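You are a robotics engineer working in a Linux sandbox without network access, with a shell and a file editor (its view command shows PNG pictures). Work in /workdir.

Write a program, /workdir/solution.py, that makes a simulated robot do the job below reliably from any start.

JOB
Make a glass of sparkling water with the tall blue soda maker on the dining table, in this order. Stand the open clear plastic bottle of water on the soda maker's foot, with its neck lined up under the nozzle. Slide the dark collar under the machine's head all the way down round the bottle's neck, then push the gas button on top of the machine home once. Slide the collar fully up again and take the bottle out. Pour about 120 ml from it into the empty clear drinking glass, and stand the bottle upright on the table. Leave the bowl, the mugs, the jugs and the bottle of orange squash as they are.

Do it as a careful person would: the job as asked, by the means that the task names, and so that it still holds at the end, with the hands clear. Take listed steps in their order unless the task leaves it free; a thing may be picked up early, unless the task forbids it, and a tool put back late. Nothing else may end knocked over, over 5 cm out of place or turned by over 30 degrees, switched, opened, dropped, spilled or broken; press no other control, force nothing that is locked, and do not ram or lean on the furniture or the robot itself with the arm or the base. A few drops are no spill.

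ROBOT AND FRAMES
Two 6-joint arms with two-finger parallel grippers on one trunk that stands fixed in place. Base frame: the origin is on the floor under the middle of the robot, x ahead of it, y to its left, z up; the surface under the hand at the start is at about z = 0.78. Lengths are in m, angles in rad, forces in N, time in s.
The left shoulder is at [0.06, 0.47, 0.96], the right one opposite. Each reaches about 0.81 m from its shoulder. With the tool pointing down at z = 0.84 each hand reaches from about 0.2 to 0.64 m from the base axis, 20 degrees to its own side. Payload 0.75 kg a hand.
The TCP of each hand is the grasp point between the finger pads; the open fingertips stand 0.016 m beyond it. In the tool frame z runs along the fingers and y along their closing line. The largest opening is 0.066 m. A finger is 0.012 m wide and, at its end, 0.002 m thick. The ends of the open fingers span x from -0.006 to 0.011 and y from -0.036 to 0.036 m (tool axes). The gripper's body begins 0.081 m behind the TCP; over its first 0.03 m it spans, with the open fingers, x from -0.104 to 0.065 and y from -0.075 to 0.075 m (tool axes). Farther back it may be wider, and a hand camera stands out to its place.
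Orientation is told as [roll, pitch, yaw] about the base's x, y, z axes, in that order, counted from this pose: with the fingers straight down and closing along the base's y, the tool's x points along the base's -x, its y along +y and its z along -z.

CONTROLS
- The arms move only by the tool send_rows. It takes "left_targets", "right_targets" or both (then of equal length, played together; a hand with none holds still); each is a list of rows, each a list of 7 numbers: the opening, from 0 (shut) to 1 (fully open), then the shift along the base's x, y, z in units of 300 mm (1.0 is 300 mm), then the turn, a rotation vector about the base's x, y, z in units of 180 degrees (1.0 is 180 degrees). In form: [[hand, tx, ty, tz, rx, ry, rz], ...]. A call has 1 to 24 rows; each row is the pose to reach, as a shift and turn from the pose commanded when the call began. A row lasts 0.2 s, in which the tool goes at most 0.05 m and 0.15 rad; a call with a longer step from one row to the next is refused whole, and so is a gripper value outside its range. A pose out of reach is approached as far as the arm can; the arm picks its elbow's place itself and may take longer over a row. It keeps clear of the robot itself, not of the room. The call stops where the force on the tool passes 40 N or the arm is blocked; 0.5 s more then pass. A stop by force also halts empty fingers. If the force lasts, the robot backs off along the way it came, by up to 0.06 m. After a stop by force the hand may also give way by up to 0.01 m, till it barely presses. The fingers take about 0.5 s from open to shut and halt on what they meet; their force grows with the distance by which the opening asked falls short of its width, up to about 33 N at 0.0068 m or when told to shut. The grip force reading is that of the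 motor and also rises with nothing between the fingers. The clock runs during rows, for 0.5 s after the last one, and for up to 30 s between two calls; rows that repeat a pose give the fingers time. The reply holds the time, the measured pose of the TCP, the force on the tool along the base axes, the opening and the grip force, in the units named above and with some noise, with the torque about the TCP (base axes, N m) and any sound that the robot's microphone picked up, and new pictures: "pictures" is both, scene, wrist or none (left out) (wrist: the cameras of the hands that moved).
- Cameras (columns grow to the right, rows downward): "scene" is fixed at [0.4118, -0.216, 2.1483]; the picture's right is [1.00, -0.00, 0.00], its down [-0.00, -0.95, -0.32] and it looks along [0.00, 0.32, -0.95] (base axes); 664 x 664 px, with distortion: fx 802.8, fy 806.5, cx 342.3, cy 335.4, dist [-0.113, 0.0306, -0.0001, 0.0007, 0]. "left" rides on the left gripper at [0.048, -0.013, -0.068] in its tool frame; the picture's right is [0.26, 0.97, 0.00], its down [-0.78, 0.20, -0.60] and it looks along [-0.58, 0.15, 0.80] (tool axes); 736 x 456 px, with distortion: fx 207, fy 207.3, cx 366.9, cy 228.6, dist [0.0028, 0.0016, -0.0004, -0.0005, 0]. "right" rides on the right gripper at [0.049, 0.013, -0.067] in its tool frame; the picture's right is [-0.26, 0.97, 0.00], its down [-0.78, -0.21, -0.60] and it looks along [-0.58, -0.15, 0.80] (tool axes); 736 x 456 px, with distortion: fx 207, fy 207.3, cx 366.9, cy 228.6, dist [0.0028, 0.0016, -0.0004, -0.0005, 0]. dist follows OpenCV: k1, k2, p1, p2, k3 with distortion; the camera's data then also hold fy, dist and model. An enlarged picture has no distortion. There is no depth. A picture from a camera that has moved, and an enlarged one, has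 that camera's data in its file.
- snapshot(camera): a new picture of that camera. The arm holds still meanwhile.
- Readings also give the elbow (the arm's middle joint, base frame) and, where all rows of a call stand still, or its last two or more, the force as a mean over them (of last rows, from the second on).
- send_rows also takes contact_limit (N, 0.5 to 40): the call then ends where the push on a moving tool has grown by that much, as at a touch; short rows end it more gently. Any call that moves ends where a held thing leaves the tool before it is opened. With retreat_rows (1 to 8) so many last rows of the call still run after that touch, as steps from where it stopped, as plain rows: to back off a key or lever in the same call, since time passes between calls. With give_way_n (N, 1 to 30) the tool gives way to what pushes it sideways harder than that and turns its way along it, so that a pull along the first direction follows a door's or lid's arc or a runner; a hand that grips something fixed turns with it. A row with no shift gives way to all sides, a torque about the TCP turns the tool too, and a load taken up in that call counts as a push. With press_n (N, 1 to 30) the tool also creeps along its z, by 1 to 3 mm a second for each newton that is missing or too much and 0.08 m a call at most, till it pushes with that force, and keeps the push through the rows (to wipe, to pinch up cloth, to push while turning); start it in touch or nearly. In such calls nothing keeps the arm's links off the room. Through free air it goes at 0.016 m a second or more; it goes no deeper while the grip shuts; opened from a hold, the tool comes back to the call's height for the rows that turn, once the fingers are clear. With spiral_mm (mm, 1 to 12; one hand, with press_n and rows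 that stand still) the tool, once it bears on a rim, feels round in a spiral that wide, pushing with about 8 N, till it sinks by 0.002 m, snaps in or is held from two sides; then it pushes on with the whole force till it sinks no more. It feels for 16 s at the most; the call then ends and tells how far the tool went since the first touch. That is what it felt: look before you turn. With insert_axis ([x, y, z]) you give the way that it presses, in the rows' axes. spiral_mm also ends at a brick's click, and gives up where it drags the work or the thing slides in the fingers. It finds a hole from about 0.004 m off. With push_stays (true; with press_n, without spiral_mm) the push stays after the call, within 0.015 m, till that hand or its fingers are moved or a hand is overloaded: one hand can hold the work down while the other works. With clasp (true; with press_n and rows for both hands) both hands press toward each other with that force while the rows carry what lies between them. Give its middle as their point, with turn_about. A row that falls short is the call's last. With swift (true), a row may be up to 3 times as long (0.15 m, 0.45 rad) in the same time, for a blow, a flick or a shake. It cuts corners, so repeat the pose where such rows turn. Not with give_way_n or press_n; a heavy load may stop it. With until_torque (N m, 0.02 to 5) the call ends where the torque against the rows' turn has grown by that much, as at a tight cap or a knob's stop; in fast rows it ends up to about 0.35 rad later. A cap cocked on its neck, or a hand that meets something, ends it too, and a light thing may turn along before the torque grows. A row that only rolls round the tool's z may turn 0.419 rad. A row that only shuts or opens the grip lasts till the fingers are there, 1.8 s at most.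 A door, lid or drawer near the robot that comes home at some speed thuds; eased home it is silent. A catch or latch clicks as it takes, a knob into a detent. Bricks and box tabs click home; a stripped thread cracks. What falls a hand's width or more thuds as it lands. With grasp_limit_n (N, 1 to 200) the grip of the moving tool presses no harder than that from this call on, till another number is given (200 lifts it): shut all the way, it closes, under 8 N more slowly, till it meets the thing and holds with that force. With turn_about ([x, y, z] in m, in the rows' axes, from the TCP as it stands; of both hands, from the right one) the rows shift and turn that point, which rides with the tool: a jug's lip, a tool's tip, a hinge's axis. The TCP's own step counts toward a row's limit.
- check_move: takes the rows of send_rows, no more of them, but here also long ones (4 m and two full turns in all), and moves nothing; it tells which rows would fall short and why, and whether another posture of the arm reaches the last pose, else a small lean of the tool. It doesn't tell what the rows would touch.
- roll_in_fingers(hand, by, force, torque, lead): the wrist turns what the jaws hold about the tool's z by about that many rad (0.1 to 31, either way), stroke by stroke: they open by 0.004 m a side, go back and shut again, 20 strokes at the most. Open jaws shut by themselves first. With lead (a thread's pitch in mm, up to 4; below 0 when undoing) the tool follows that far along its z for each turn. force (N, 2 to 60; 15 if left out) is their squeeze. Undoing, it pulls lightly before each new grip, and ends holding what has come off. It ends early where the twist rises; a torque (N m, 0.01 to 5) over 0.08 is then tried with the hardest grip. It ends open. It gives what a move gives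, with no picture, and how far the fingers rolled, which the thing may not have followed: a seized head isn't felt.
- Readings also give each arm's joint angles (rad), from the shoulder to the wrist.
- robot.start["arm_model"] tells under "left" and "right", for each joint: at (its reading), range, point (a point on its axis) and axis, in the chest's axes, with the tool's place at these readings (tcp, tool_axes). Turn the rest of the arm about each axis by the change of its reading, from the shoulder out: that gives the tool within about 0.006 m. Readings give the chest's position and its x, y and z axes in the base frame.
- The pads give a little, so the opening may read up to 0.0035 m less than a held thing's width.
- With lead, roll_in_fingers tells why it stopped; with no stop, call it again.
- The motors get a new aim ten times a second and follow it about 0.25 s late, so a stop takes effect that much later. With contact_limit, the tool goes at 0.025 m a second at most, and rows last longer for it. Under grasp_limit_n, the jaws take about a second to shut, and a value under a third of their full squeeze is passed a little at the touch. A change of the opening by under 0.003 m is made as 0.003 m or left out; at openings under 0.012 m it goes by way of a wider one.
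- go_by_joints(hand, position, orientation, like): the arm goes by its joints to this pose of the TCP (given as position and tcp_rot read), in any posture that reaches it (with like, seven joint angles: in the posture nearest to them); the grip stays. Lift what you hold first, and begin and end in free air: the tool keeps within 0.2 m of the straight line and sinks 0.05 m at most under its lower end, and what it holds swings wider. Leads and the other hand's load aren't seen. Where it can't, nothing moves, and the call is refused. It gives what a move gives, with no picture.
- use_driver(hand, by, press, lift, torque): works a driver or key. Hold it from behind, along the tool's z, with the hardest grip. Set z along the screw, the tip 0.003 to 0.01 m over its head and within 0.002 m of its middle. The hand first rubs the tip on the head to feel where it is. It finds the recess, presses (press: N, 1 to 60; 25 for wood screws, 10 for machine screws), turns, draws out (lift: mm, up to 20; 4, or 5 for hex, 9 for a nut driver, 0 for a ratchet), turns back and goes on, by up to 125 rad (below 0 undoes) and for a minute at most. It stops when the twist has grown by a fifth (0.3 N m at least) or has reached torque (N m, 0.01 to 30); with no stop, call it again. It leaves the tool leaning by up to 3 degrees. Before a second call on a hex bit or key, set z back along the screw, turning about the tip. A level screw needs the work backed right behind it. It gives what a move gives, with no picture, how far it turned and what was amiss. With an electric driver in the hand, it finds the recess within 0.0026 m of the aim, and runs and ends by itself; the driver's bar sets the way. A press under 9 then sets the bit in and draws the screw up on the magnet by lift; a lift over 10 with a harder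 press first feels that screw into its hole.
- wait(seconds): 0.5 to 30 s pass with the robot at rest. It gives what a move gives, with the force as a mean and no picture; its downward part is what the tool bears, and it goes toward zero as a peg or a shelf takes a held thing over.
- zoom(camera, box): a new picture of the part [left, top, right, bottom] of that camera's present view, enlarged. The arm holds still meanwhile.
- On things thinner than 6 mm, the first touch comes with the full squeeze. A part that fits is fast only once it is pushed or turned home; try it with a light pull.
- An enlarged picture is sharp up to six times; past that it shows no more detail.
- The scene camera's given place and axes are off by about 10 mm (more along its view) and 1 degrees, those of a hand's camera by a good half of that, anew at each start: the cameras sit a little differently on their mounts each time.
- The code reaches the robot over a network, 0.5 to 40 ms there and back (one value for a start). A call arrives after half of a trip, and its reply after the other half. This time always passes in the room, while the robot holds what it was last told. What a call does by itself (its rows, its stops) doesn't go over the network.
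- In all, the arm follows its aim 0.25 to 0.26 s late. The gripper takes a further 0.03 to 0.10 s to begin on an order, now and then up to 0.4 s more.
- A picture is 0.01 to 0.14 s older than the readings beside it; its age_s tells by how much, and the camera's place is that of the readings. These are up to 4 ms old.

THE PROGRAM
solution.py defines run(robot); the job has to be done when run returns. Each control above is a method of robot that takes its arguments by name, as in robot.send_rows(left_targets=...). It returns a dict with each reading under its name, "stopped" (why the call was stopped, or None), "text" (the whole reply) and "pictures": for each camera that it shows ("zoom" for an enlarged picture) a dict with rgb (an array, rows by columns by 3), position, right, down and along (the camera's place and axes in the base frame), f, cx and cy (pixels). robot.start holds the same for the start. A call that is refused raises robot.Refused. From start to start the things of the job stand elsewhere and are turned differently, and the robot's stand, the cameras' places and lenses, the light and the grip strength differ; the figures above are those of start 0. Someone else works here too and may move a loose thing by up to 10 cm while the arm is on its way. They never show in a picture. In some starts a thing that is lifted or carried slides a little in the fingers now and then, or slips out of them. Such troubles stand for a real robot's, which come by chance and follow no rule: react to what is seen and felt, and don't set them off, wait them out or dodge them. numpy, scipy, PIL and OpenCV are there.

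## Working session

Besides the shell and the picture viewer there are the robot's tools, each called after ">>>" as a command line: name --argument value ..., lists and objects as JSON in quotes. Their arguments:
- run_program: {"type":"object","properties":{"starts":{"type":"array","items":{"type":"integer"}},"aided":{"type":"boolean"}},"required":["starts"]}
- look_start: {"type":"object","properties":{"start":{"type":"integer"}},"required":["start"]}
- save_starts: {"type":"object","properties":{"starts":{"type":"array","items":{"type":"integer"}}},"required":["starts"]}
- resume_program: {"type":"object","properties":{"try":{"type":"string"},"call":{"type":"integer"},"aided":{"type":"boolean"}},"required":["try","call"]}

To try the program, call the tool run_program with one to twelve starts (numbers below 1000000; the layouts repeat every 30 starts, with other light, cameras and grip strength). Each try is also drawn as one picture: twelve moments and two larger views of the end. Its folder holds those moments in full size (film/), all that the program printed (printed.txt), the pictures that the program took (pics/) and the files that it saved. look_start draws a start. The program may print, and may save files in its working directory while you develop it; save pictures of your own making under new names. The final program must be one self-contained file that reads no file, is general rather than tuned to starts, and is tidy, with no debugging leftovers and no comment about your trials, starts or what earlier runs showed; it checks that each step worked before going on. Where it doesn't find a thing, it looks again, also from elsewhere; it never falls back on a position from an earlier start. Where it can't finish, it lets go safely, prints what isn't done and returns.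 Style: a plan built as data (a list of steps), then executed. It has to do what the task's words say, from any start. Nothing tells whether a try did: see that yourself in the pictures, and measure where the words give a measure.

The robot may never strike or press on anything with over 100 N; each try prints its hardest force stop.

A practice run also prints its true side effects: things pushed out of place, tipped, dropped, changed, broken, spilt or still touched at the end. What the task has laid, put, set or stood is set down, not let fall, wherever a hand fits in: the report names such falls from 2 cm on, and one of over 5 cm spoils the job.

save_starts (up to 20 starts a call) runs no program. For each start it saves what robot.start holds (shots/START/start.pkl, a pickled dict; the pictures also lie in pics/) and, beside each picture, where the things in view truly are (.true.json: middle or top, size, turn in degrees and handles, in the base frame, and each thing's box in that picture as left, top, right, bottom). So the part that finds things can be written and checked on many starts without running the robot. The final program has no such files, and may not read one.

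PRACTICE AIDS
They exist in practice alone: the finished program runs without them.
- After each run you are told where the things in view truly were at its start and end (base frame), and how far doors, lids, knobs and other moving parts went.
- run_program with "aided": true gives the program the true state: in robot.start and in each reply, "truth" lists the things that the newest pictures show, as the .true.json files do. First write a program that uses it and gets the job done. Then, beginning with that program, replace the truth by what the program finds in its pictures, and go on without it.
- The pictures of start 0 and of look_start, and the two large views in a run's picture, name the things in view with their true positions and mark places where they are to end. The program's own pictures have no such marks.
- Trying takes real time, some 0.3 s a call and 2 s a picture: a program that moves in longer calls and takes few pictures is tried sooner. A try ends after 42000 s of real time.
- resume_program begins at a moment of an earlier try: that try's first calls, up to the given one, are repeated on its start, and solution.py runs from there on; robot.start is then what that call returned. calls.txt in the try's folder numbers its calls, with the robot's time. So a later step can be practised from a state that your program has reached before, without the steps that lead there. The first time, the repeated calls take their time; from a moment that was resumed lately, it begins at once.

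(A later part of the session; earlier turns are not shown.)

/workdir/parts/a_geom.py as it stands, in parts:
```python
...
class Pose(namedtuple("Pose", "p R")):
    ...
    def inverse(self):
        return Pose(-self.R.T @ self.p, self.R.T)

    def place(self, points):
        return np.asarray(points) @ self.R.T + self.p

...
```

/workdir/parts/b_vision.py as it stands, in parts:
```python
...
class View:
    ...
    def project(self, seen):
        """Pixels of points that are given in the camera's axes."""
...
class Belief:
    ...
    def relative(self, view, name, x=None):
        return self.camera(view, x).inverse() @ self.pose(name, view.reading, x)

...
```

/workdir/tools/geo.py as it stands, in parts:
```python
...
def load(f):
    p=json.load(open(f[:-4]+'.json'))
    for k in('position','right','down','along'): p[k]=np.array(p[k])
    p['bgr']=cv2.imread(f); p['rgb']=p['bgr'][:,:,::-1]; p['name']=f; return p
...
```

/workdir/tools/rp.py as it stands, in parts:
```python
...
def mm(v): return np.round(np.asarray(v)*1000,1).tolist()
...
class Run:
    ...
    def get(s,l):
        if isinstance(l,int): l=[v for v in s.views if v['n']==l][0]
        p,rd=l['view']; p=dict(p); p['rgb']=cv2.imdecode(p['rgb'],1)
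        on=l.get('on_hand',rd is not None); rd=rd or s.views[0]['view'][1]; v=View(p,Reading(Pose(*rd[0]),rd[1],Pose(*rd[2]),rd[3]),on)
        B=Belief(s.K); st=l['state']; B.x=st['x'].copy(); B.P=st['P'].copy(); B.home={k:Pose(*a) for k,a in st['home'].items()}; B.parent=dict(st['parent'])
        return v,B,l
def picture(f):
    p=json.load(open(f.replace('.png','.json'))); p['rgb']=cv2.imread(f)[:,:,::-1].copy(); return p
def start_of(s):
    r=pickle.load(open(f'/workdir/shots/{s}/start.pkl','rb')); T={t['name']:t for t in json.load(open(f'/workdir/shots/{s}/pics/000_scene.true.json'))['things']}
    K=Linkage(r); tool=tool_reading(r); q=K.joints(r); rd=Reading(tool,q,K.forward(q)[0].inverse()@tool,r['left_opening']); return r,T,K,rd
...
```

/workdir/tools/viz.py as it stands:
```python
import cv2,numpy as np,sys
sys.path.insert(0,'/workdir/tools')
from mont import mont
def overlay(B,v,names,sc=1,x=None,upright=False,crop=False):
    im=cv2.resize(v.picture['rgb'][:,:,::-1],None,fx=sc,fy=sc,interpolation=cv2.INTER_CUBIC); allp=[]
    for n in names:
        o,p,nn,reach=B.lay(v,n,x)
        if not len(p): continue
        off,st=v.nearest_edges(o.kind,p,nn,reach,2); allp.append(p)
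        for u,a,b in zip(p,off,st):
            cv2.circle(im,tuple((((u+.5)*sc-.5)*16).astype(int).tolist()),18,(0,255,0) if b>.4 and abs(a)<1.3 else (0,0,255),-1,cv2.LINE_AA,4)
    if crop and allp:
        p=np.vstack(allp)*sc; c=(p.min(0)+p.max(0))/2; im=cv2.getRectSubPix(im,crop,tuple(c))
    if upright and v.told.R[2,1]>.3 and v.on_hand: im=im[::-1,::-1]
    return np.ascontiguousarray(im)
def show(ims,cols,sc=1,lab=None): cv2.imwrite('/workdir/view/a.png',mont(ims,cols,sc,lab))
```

View /workdir/view/a.png

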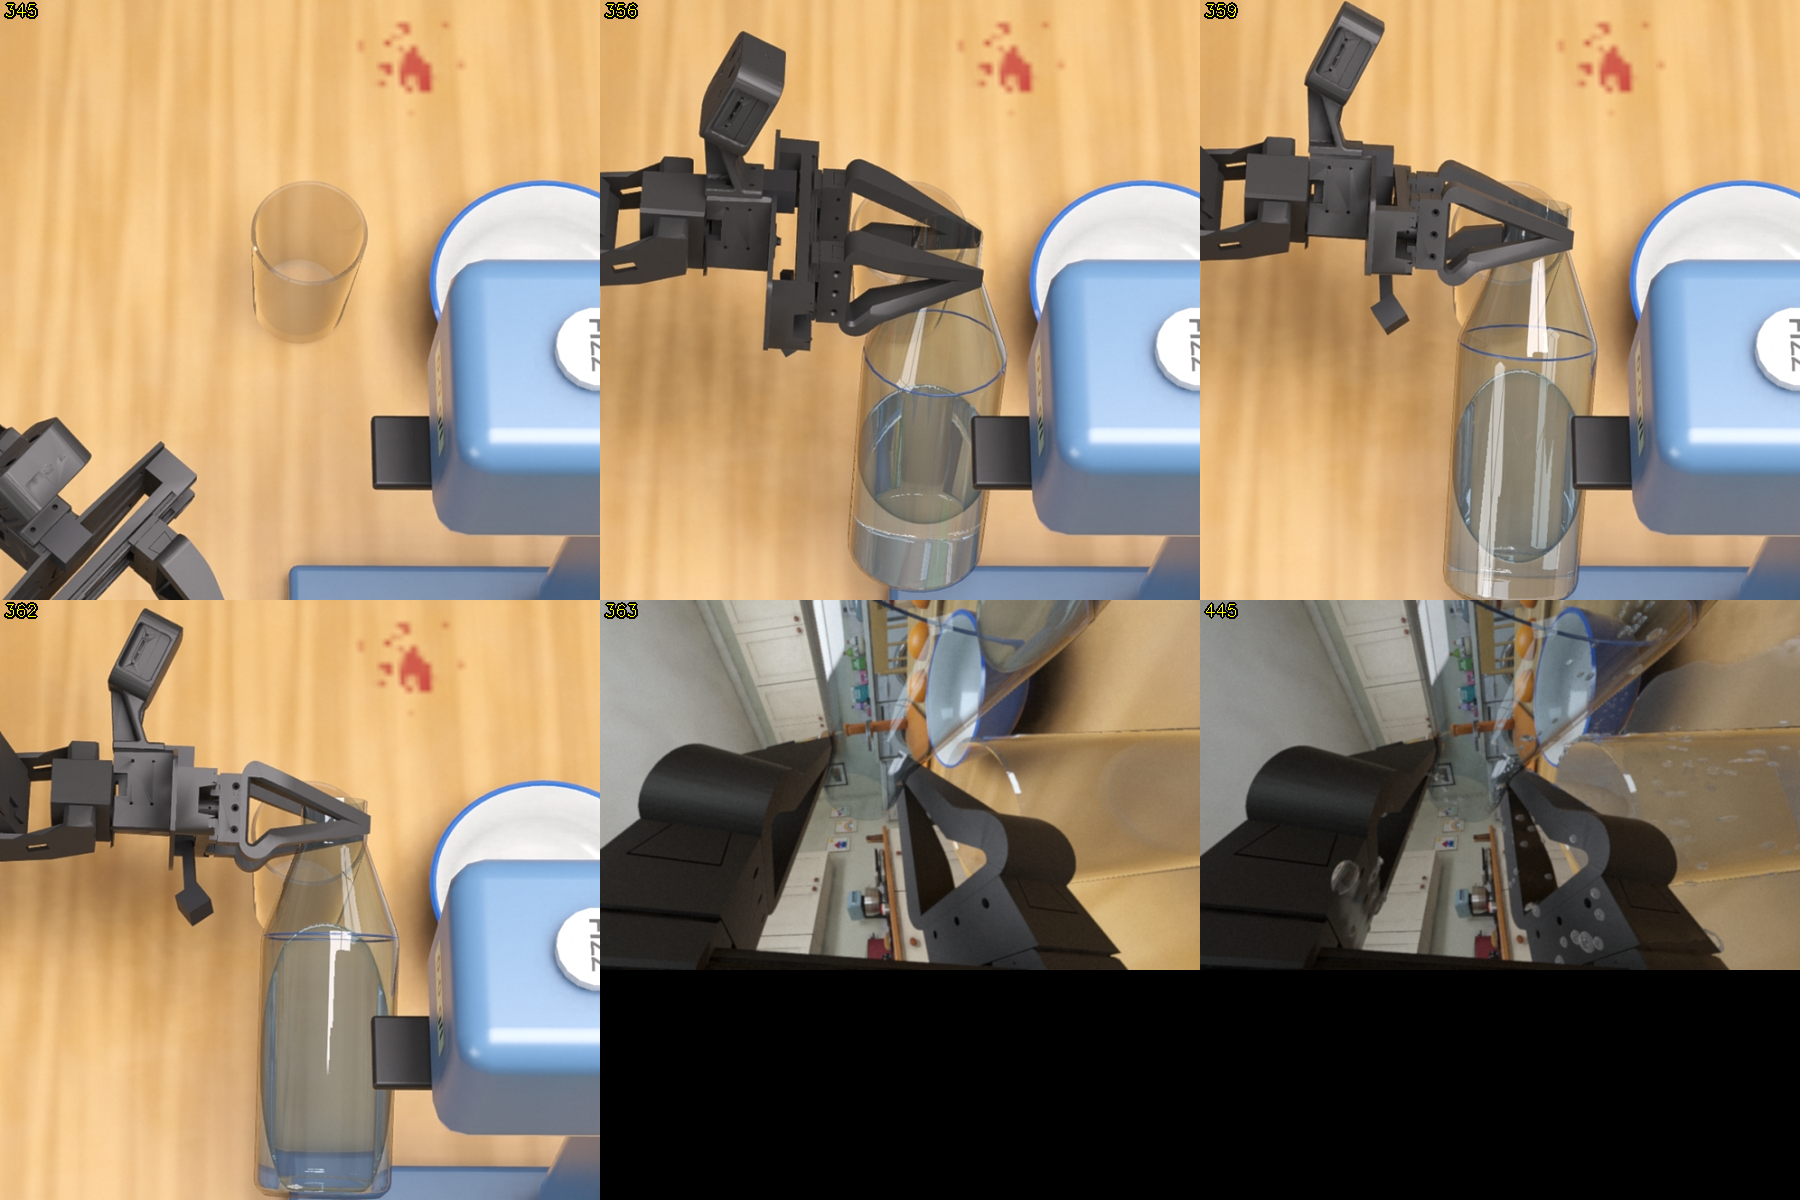

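```bash
cd /workdir/tools; cat > t_vol.py <<'E'
import numpy as np
z=np.arange(.003,.228,.0005); r=np.interp(z,[0,.15,.204,.228],[.0372,.0372,.017,.017])
def V(t):
    # water below the plane through the lower lip
    d=(-.017*np.sin(t)+(.228-z)*np.cos(t))/np.sin(t); c=np.clip(d/r,-1,1)
    return (r*r*(np.pi-np.arccos(c)+c*np.sqrt(1-c*c))).sum()*.0005*1e6
for t in range(60,100,2): print(t,round(V(np.radians(t))),round(V(np.radians(t-.5))-V(np.radians(t+.5)),1))
print('ring',np.pi*.0372**2*.147*1e6)
E
python3 t_vol.py; python3 - <<'E'
import json
for s in (0,1,2):
    T=json.load(open(f'/workdir/shots/{s}/pics/000_scene.true.json'))['things']
    for t in T:
        if 'bottle' in t['name'] or 'glass' in t['name']: print(t)
E
```

```text
60 746 4.3
62 737 5.1
64 725 6.1
66 712 7.4
68 696 9.0
70 676 11.0
72 651 13.8
74 620 17.7
76 579 23.3
78 527 28.3
80 468 30.5
82 406 31.5
84 342 31.7
86 279 31.2
88 218 30.0
90 160 28.0
92 107 25.0
94 61 20.3
96 29 11.2
98 13 5.5
ring 639.0768519283235
{'name': 'soda bottle', 'centre': [0.362, -0.013, 0.894], 'size': [0.08, 0.078, 0.228], 'yaw': 2.0, 'tilt': 0, 'foot_top_z': [0.78, 1.008], 'box': [294, 421, 347, 486]}
{'name': 'juice glass', 'centre': [0.521, 0.448, 0.828], 'size': [0.07, 0.068, 0.095], 'yaw': 114.0, 'tilt': 0, 'foot_top_z': [0.78, 0.875], 'box': [394, 173, 435, 228]}
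{'name': 'soda bottle', 'centre': [0.35, 0.02, 0.894], 'size': [0.08, 0.078, 0.228], 'yaw': 112.0, 'tilt': 0, 'foot_top_z': [0.78, 1.008], 'box': [272, 402, 326, 460]}
{'name': 'juice glass', 'centre': [0.437, 0.345, 0.828], 'size': [0.07, 0.068, 0.095], 'yaw': -128.0, 'tilt': 0, 'foot_top_z': [0.78, 0.875], 'box': [311, 218, 352, 270]}
{'name': 'soda bottle', 'centre': [0.355, 0.042, 0.894], 'size': [0.08, 0.078, 0.228], 'yaw': 48.0, 'tilt': 0, 'foot_top_z': [0.78, 1.008], 'box': [356, 407, 400, 450]}
{'name': 'juice glass', 'centre': [0.338, 0.342, 0.828], 'size': [0.07, 0.068, 0.095], 'yaw': 33.0, 'tilt': 0, 'foot_top_z': [0.78, 0.875], 'box': [222, 352, 260, 388]}
```

```bash
cd /workdir/tools; cat > t_fill.py <<'E'
from rp import *
ims=[];lab=[]
for s in range(40):
    r,T,K,rd=start_of(s); b=T['soda bottle']; box=np.array(b['box']); c=(box[:2]+box[2:])/2
    im=cv2.getRectSubPix(r['pictures']['scene']['rgb'][:,:,::-1].copy(),(70,130),tuple(c)); ims.append(cv2.resize(im,None,fx=2.6,fy=2.6,interpolation=cv2.INTER_CUBIC)); lab.append(s)
show(ims,10,1,lab)
E
python3 t_fill.py
```

```text
(no output)
```

View /workdir/view/a.png

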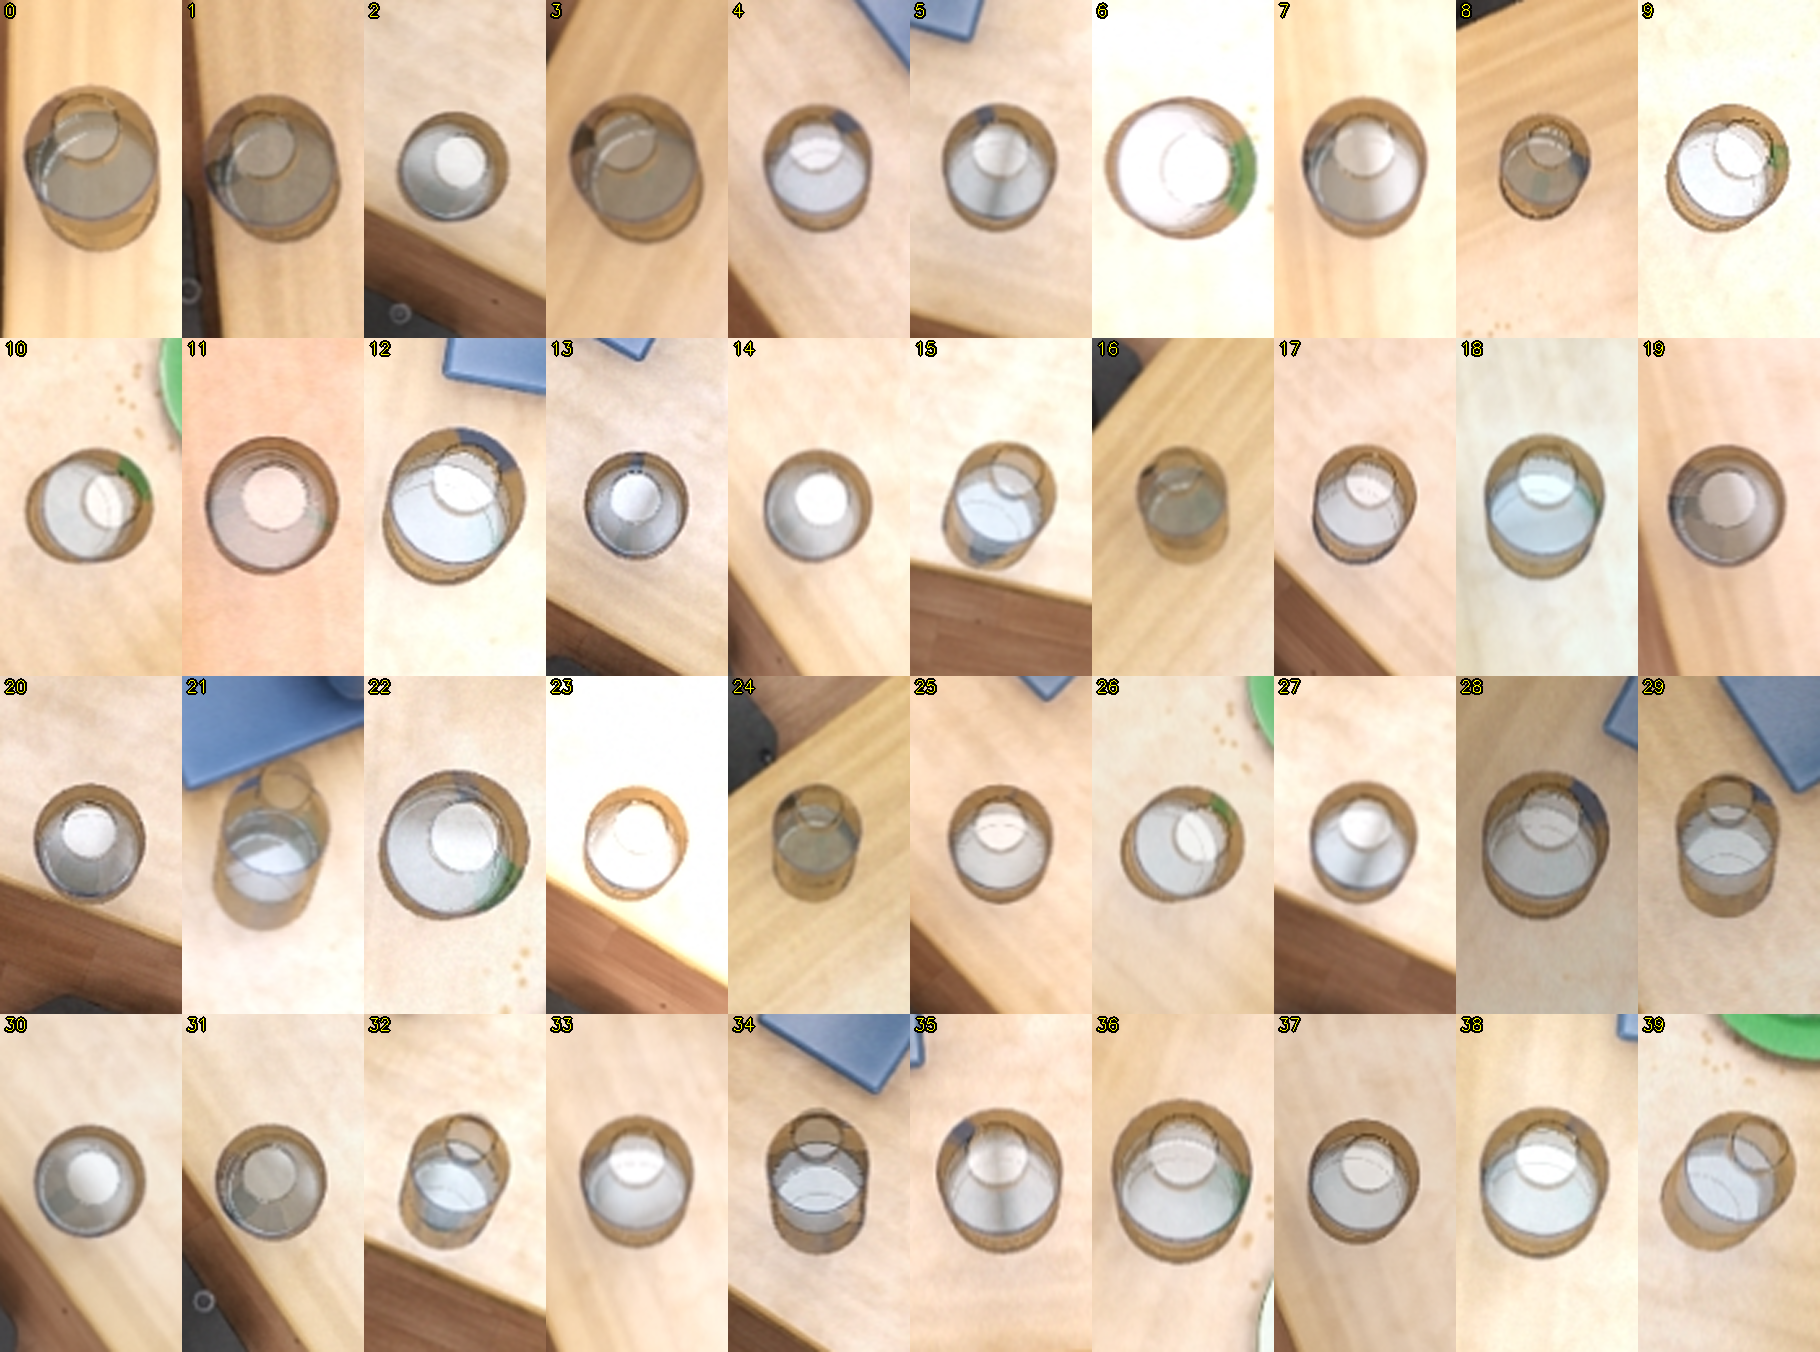

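```bash
cd /workdir/tools; python3 -c "
from rp import *
R=Run('009_start0'); print([(v['n'],v['tag']) for v in R.views if v['n']>165])"
cat > t_g.py <<'E'
from rp import *
R=Run(sys.argv[1]); ims=[]; lab=[]
for n in map(int,sys.argv[2:]):
    v,B,l=R.get(n); rel=B.relative(v,'glass'); sc=2.6*207/v.picture['f']
    c=v.project(rel.place([0,0,.05])); c[0]=np.clip(c[0],0,v.size[0]-450/sc)
    raw=cv2.resize(v.picture['rgb'][:,:,::-1],None,fx=sc,fy=sc,interpolation=cv2.INTER_CUBIC); im=overlay(B,v,['glass'],sc)
    for i in (raw,im): ims.append(cv2.getRectSubPix(i,(900,560),tuple(c*sc))); lab.append(n)
    print(n,'eye',mm(rel.inverse().p),v.picture['f'],v.size)
show(ims,2,1,lab)
E
python3 t_g.py 017_start0 358 361 444
```

```text
[(170, ('machine', 'bottle')), (172, ('machine', 'bottle')), (174, ('machine', 'bottle', 'glass')), (176, ('machine', 'bottle', 'glass')), (178, ('machine', 'bottle', 'glass')), (180, ('machine', 'bottle', 'glass')), (182, ()), (184, ('bottle', 'glass')), (186, ()), (188, ('bottle', 'glass')), (190, ()), (192, ('bottle', 'glass')), (194, ()), (196, ('bottle', 'glass')), (198, ()), (200, ('bottle', 'glass')), (202, ()), (204, ('bottle', 'glass')), (206, ()), (208, ('bottle', 'glass')), (210, ()), (212, ('bottle', 'glass')), (214, ()), (216, ('bottle', 'glass')), (218, ()), (220, ('bottle', 'glass')), (222, ()), (224, ('bottle', 'glass')), (227, ('machine', 'bottle')), (229, ('machine', 'bottle')), (231, ('machine', 'bottle')), (233, ('machine', 'bottle')), (235, ('machine', 'bottle'))]
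358 eye [-82.8, -91.1, 167.5] 207.0 [736 456]
361 eye [-81.6, -70.7, 139.5] 207.0 [736 456]
444 eye [-80.3, -70.3, 141.5] 207.0 [736 456]
```

View /workdir/view/a.png

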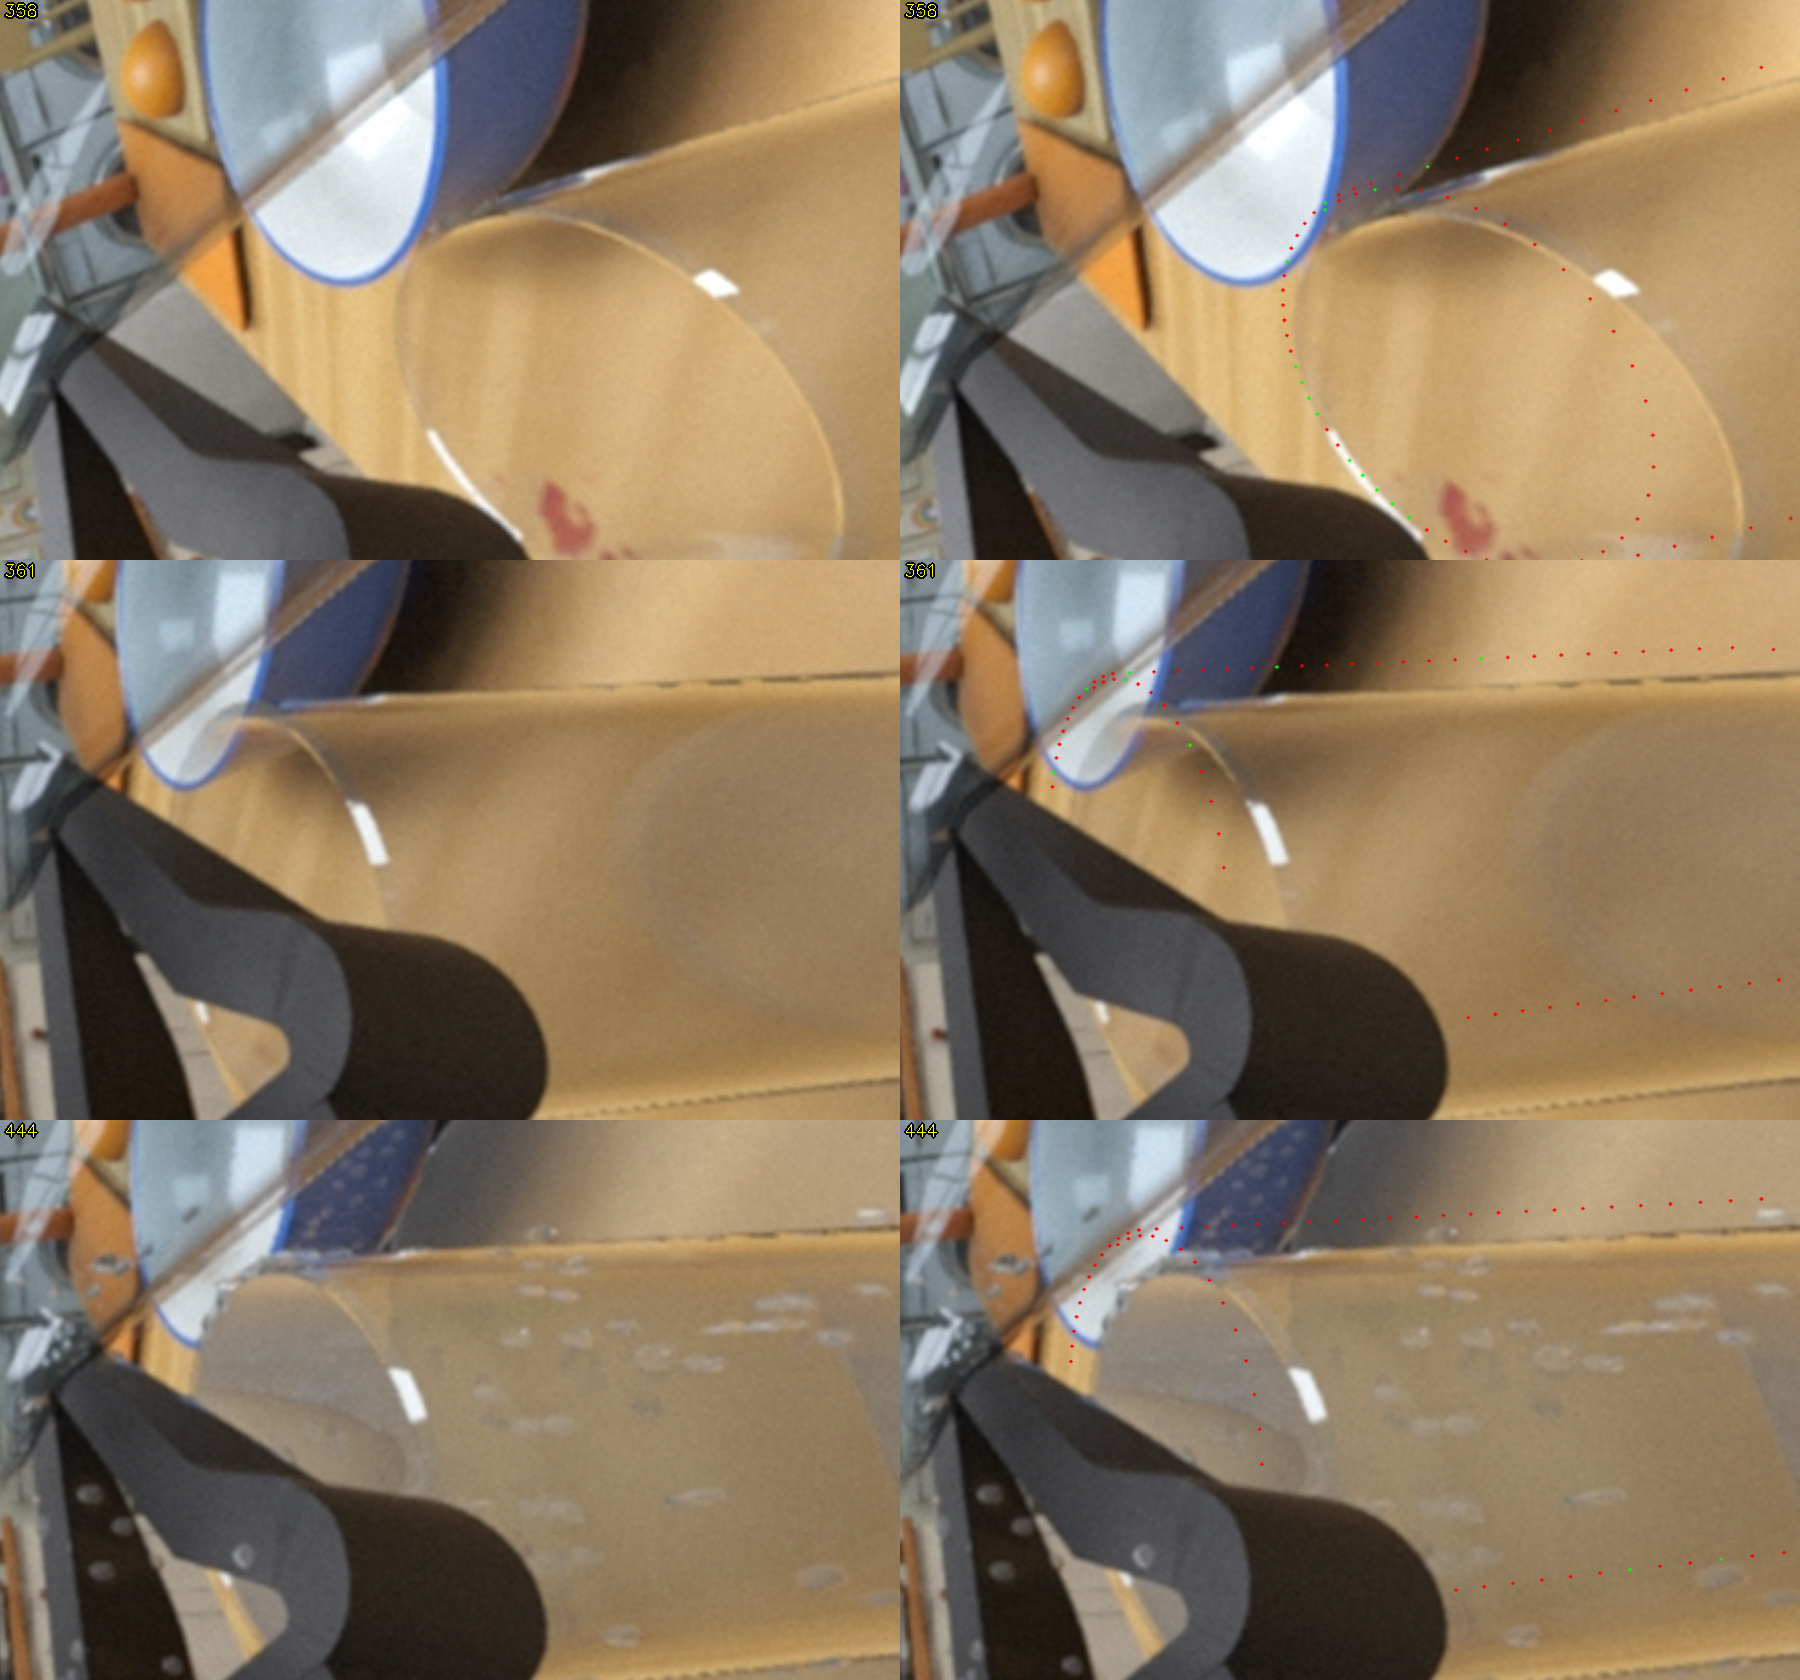

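```bash
cd /workdir/runs; for r in 010 011 012 013; do echo "=== $r"; grep -v '^$' ${r}_start0/printed.txt | cut -c1-200 | head -24; done; cat 013_start0/solution.py | tail -40
```

```text
=== 010
# ---- DEV
import pickle, co
[0, 0, -0.003] [0.6004, 0.2056, 1.2489] [20.2, -10.2, 17.1] {'soda maker collar': 0.0923, 'soda maker gas button': 0.004} []
[0, 0, -0.003] [0.5996, 0.2061, 1.2489] [19.6, -8.4, 17.0] {'soda maker collar': 0.0923, 'soda maker gas button': 0.004} []
[0, 0, -0.003] [0.5991, 0.2064, 1.2489] [17.6, -8.3, 18.7] {'soda maker collar': 0.0923, 'soda maker gas button': 0.004} []
[0, 0, -0.003] [0.5981, 0.2069, 1.2486] [18.0, -8.6, 18.7] {'soda maker collar': 0.0924, 'soda maker gas button': 0.004} []
[]
[0, 0, 0.06] [0.5966, 0.2076, 1.3067] [-19.9, 10.6, -20.9] {'soda maker collar': 0.0924, 'soda maker gas button': -0.0} []
[-0.115, 0.055, 0] [0.4881, 0.258, 1.302] [12.1, -5.7, 13.8] {'soda maker collar': 0.0924, 'soda maker gas button': -0.0} []
=== 011
[0, 0, -0.005] [0.5293, 0.191, 1.0252] [0.6, -9.1, 14.2] {'soda maker collar': 0.095, 'soda maker gas button': -0.0, 'soda bottle': [0.59, 0.205, 0.91]} []
[0, 0, -0.005] [0.5293, 0.1909, 1.0251] [-0.5, -7.8, 17.0] {'soda maker collar': 0.095, 'soda maker gas button': -0.0, 'soda bottle': [0.59, 0.205, 0.91]} []
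[0, 0, -0.005] [0.5294, 0.1909, 1.0249] [-1.3, -7.5, 18.7] {'soda maker collar': 0.095, 'soda maker gas button': -0.0, 'soda bottle': [0.59, 0.205, 0.91]} []
[0, 0, 0.015] [0.529, 0.1912, 1.0253] [1.5, -7.6, 6.5] {'soda maker collar': 0.095, 'soda maker gas button': -0.0, 'soda bottle': [0.59, 0.205, 0.91]} []
82 [0.534, 0.2009, 1.0136] []
83 [0.4533, 0.2386, 1.0248] []
85 [0.4232, 0.2736, 1.1802] []
86 [0.4228, 0.2747, 1.1838] []
88 [0.422, 0.2737, 1.1854] []
89 [0.4914, 0.2596, 1.2731] []
90 [0.4904, 0.2596, 1.2746] []
91 [0.4898, 0.2564, 1.2762] []
92 [0.4903, 0.2567, 1.2692] []
94 [0.6067, 0.2012, 1.2642] []
95 [0.603, 0.2016, 1.2736] []
96 [0.6055, 0.1998, 1.2681] []
97 [0.6063, 0.2012, 1.2681] []
98 [0.6055, 0.2028, 1.2679] []
100 [0.6041, 0.2048, 1.2652] []
102 [0.6038, 0.2046, 1.2558] []
104 [0.6019, 0.2051, 1.2528] []
106 [0.6016, 0.2048, 1.2493] ['heard: click']
[0, 0, -0.004] [0.6001, 0.2062, 1.2487] [18.4, -7.6, 13.4] {'soda maker collar': 0.095, 'soda maker gas button': 0.004, 'soda bottle': [0.59, 0.205, 0.91]} []
[0, 0, 0.004] [0.5986, 0.2064, 1.2507] [-11.0, 5.7, -11.9] {'soda maker collar': 0.095, 'soda maker gas button': 0.0021, 'soda bottle': [0.59, 0.205, 0.91]} []
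=== 012
zoom {'soda maker collar': 0.0006, 'soda maker gas button': -0.0, 'soda bottle': ([0.59, 0.2, 0.916], 1)} {'position': array([ 0.4118, -0.216 ,  2.1483]), 'right': array([ 1.    , -0.0041,  0.    ]), 
[0, -0.006, 0] [0.5913, 0.1869, 1.0203] [-7.4, 3.9, -11.1] {'soda maker collar': 0.0006, 'soda maker gas button': -0.0, 'soda bottle': ([0.592, 0.196, 0.92], 1)} []
zoom {'soda maker collar': 0.0006, 'soda maker gas button': -0.0, 'soda bottle': ([0.592, 0.196, 0.92], 1)} {'position': array([ 0.4118, -0.216 ,  2.1483]), 'right': array([ 1.    , -0.0041,  0.    ])
49 [0.5906, 0.1871, 1.0134] []
50 [0.5906, 0.1863, 1.0108] []
zoom {'soda maker collar': 0.0007, 'soda maker gas button': -0.0, 'soda bottle': ([0.59, 0.198, 0.911], 1)} {'position': array([ 0.4118, -0.216 ,  2.1483]), 'right': array([ 1.    , -0.0041,  0.    ])
53 [0.5903, 0.1848, 1.0091] []
zoom {'soda maker collar': 0.0007, 'soda maker gas button': -0.0, 'soda bottle': ([0.59, 0.199, 0.91], 0)} {'position': array([ 0.4118, -0.216 ,  2.1483]), 'right': array([ 1.    , -0.0041,  0.    ]),
55 [0.5734, 0.1934, 1.0052] []
56 [0.5542, 0.2037, 1.0115] []
57 [0.5351, 0.213, 1.0119] []
zoom {'soda maker collar': 0.0007, 'soda maker gas button': -0.0, 'soda bottle': ([0.59, 0.199, 0.91], 0)} {'position': array([ 0.4118, -0.216 ,  2.1483]), 'right': array([ 1.    , -0.0041,  0.    ]),
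[0, 0.006, 0] [0.5339, 0.2172, 1.012] [13.4, -8.2, -4.4] {'soda maker collar': 0.0007, 'soda maker gas button': -0.0, 'soda bottle': ([0.59, 0.199, 0.91], 0)} []
59 [0.4468, 0.2649, 1.0151] []
61 [0.443, 0.2378, 1.1153] []
62 [0.4417, 0.2367, 1.1178] []
63 [0.4415, 0.2387, 1.1245] []
65 [0.4425, 0.2397, 1.1262] []
66 [0.4958, 0.2139, 1.1207] []
67 [0.4982, 0.2126, 1.1198] []
69 [0.5088, 0.2056, 1.1188] []
70 [0.519, 0.1985, 1.1205] []
71 [0.5301, 0.1927, 1.121] []
73 [0.5314, 0.192, 1.121] []
=== 013
[0.128, -0.063, 0] [0.6058, 0.2045, 1.2825] [-23.0, 10.5, -21.0] {'soda maker collar': 0.095, 'soda maker gas button': -0.0, 'soda bottle': ([0.59, 0.199, 0.91], 0)} []
[0, 0, -0.055] [0.6032, 0.2057, 1.2482] [15.0, -7.6, 22.3] {'soda maker collar': 0.095, 'soda maker gas button': 0.004, 'soda bottle': ([0.59, 0.199, 0.91], 0)} ['heard: click']
clock: 143.5
left_position: [0.6022, 0.2065, 1.2478]
left_tcp_rot: [-0.199, -1.161, -0.255]
left_ft_force: [4.1, -1.8, 14.6]
left_mean force: [9.14, -4.8, 17.62]
left_ft_torque: [-0.03, 0.03, 0.0]
left_opening: 0.0
left_grasp_force: 23.4
left_joint angles: [0.443, 0.255, 0.0, 1.009, 0.038, 0.71, 0.045]
left_elbow: [0.1801, 0.4131, 1.2351]
right_position: [0.2999, -0.47, 1.1585]
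right_tcp_rot: [-0.002, 0.008, 0.004]
right_ft_force: [-0.4, 0.2, 0.7]
right_mean force: [-0.11, 0.08, -0.07]
right_ft_torque: [-0.01, 0.02, -0.01]
right_opening: 0.066
right_grasp_force: 0.1
right_joint angles: [0.002, -0.335, 0.0, 1.583, -0.002, 1.904, -0.003]
right_elbow: [0.0168, -0.47, 1.2632]
chest position: [-0.0001, 0.0001, 0.96]
chest axes: [[1.0, 0.0, 0.0002], [0.0, 1.0, 0.0001], [-0.0002, -0.0001, 1.0]]
[0, 0, 0.055] [0.6061, 0.2045, 1.2825] [-22.7, 11.0, -20.1] {'soda maker collar': 0.095, 'soda maker gas button': -0.0, 'soda bottle': ([0.59, 0.199, 0.91], 0)} []
import numpy as np, pickle
def tr(r):
    t={x['name']:x for x in r.get('truth',[])}
    return {k:t[k].get('now',(t[k].get('centre'),t[k].get('tilt'))) for k in ('soda maker collar','soda maker gas button','soda bottle') if k in t}
def mv(robot,d,n=3,g=0,pic='wrist'):
    r=robot.send_rows(left_targets=[[g,*(np.array(d)*(i+1)/n/0.3).tolist(),0,0,0] for i in range(n)],pictures=pic)
    print(d,r['left_position'],r['left_ft_force'],tr(r),[l for l in r['text'].split('\n') if 'heard' in l]); return r
def run(robot):
    robot.zoom(camera='left',box=[280,20,420,130])
    for hold in (15,0):
        mv(robot,[.128,-.063,0],6)
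        mv(robot,[0,0,-.055],3)
        if hold: print(robot.wait(seconds=hold)['text'])
        mv(robot,[0,0,.055],3)
        mv(robot,[-.128,.063,0],6)
        robot.zoom(camera='left',box=[280,20,420,130])
    robot.wait(seconds=30)
    robot.zoom(camera='left',box=[280,20,420,130])
    robot.zoom(camera='scene',box=[440,210,560,330])
```

```bash
cd /workdir; python3 - <<'E'
import json
T=json.load(open('/workdir/shots/0/pics/000_scene.true.json'))
print({k:v for k,v in T.items() if k!='things'})
for t in T['things']:
    if 'soda' in t['name']: print(t)
E
grep -v '^$' runs/017_start0/printed.txt | sed "s/; glass true[^;]*//; s/ bottle true/ B/; s/ !! None \['stops so far[^]]*\]//" | cut -c1-175 | grep -n "push_button" | head -50
```

```text
{'time_s': 0.0}
{'name': 'soda bottle', 'centre': [0.362, -0.013, 0.894], 'size': [0.08, 0.078, 0.228], 'yaw': 2.0, 'tilt': 0, 'foot_top_z': [0.78, 1.008], 'box': [294, 421, 347, 486]}
{'name': "soda maker's seat", 'top': [0.59, 0.2, 0.795], 'size': [0.084, 0.084], 'yaw': -90.0}
{'name': 'soda maker collar', 'centre': [0.585, 0.2, 1.15], 'handles': [[0.538, 0.2, 1.122]], 'moves': 'slides', 'axis': [0.0, 0.0, -1.0], 'now': 0.0006, 'shut_open': [0.0, 0.095], 'box': [436, 254, 458, 280]}
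{'name': 'soda maker gas button', 'centre': [0.61, 0.2, 1.236], 'handles': [[0.61, 0.2, 1.239]], 'moves': 'slides', 'axis': [0.0, 0.0, -1.0], 'now': -0.0, 'shut_open': [0.0, 0.004], 'box': [499, 216, 529, 246]}
261:257 t275 move<go<push_button [-170.2, 83.8, 394.9] F[2, 1, -10] op 0.0364
262:258 t276 move<go<push_button [-170.6, 84.5, 398.5] F[1, 0, -11] op 0.0364
263:259 t277 set_grip<push_button [-170.9, 84.6, 399.7] F[3, 0, -6] op 0.0
264:260 t279 swing<push_button [-112.2, 70.8, 515.5] F[-11, 4, -15] op 0.0
266:262 t281 move<push_button [11.7, 4.7, 500.6] F[-23, 12, -22] op 0.0
268:264 t283 move<settle<push_button [17.1, 1.4, 476.2] F[24, -12, 18] op 0.0
269:265 t284 move<settle<push_button [10.5, 3.7, 482.4] F[23, -11, 15] op 0.0
270:266 t285 move<settle<push_button [9.4, 3.5, 486.2] F[11, -7, 6] op 0.0
271:267 t286 move<push_button [10.4, 4.5, 483.8] F[24, -12, 18] op 0.0
272:268 t287 move<push_button [10.7, 4.6, 480.0] F[24, -13, 17] op 0.0
273:269 t288 move<push_button [9.9, 4.9, 476.8] F[23, -12, 17] op 0.0
274:270 t289 move<push_button [9.7, 5.9, 476.0] F[12, -4, 5] op 0.0
275:271 t291 move<push_button [11.9, 5.6, 472.6] F[13, -6, 16] op 0.0 !! None ['heard: click']
276:272 t292 move<push_button [7.8, 4.3, 472.9] F[10, -6, 6] op 0.0
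277:273 t295 wait<push_button [7.4, 4.3, 473.0] F[14, -7, 9] op 0.0
278:274 t296 move<push_button [9.4, 3.8, 511.0] F[-24, 11, -22] op 0.0
279:275 t298 move<push_button [-117.9, 66.0, 517.9] F[12, -8, 14] op 0.0
280:276 t300 swing<rise<push_button [-228.9, 111.5, 344.8] F[9, -6, 4] op 0.0
```

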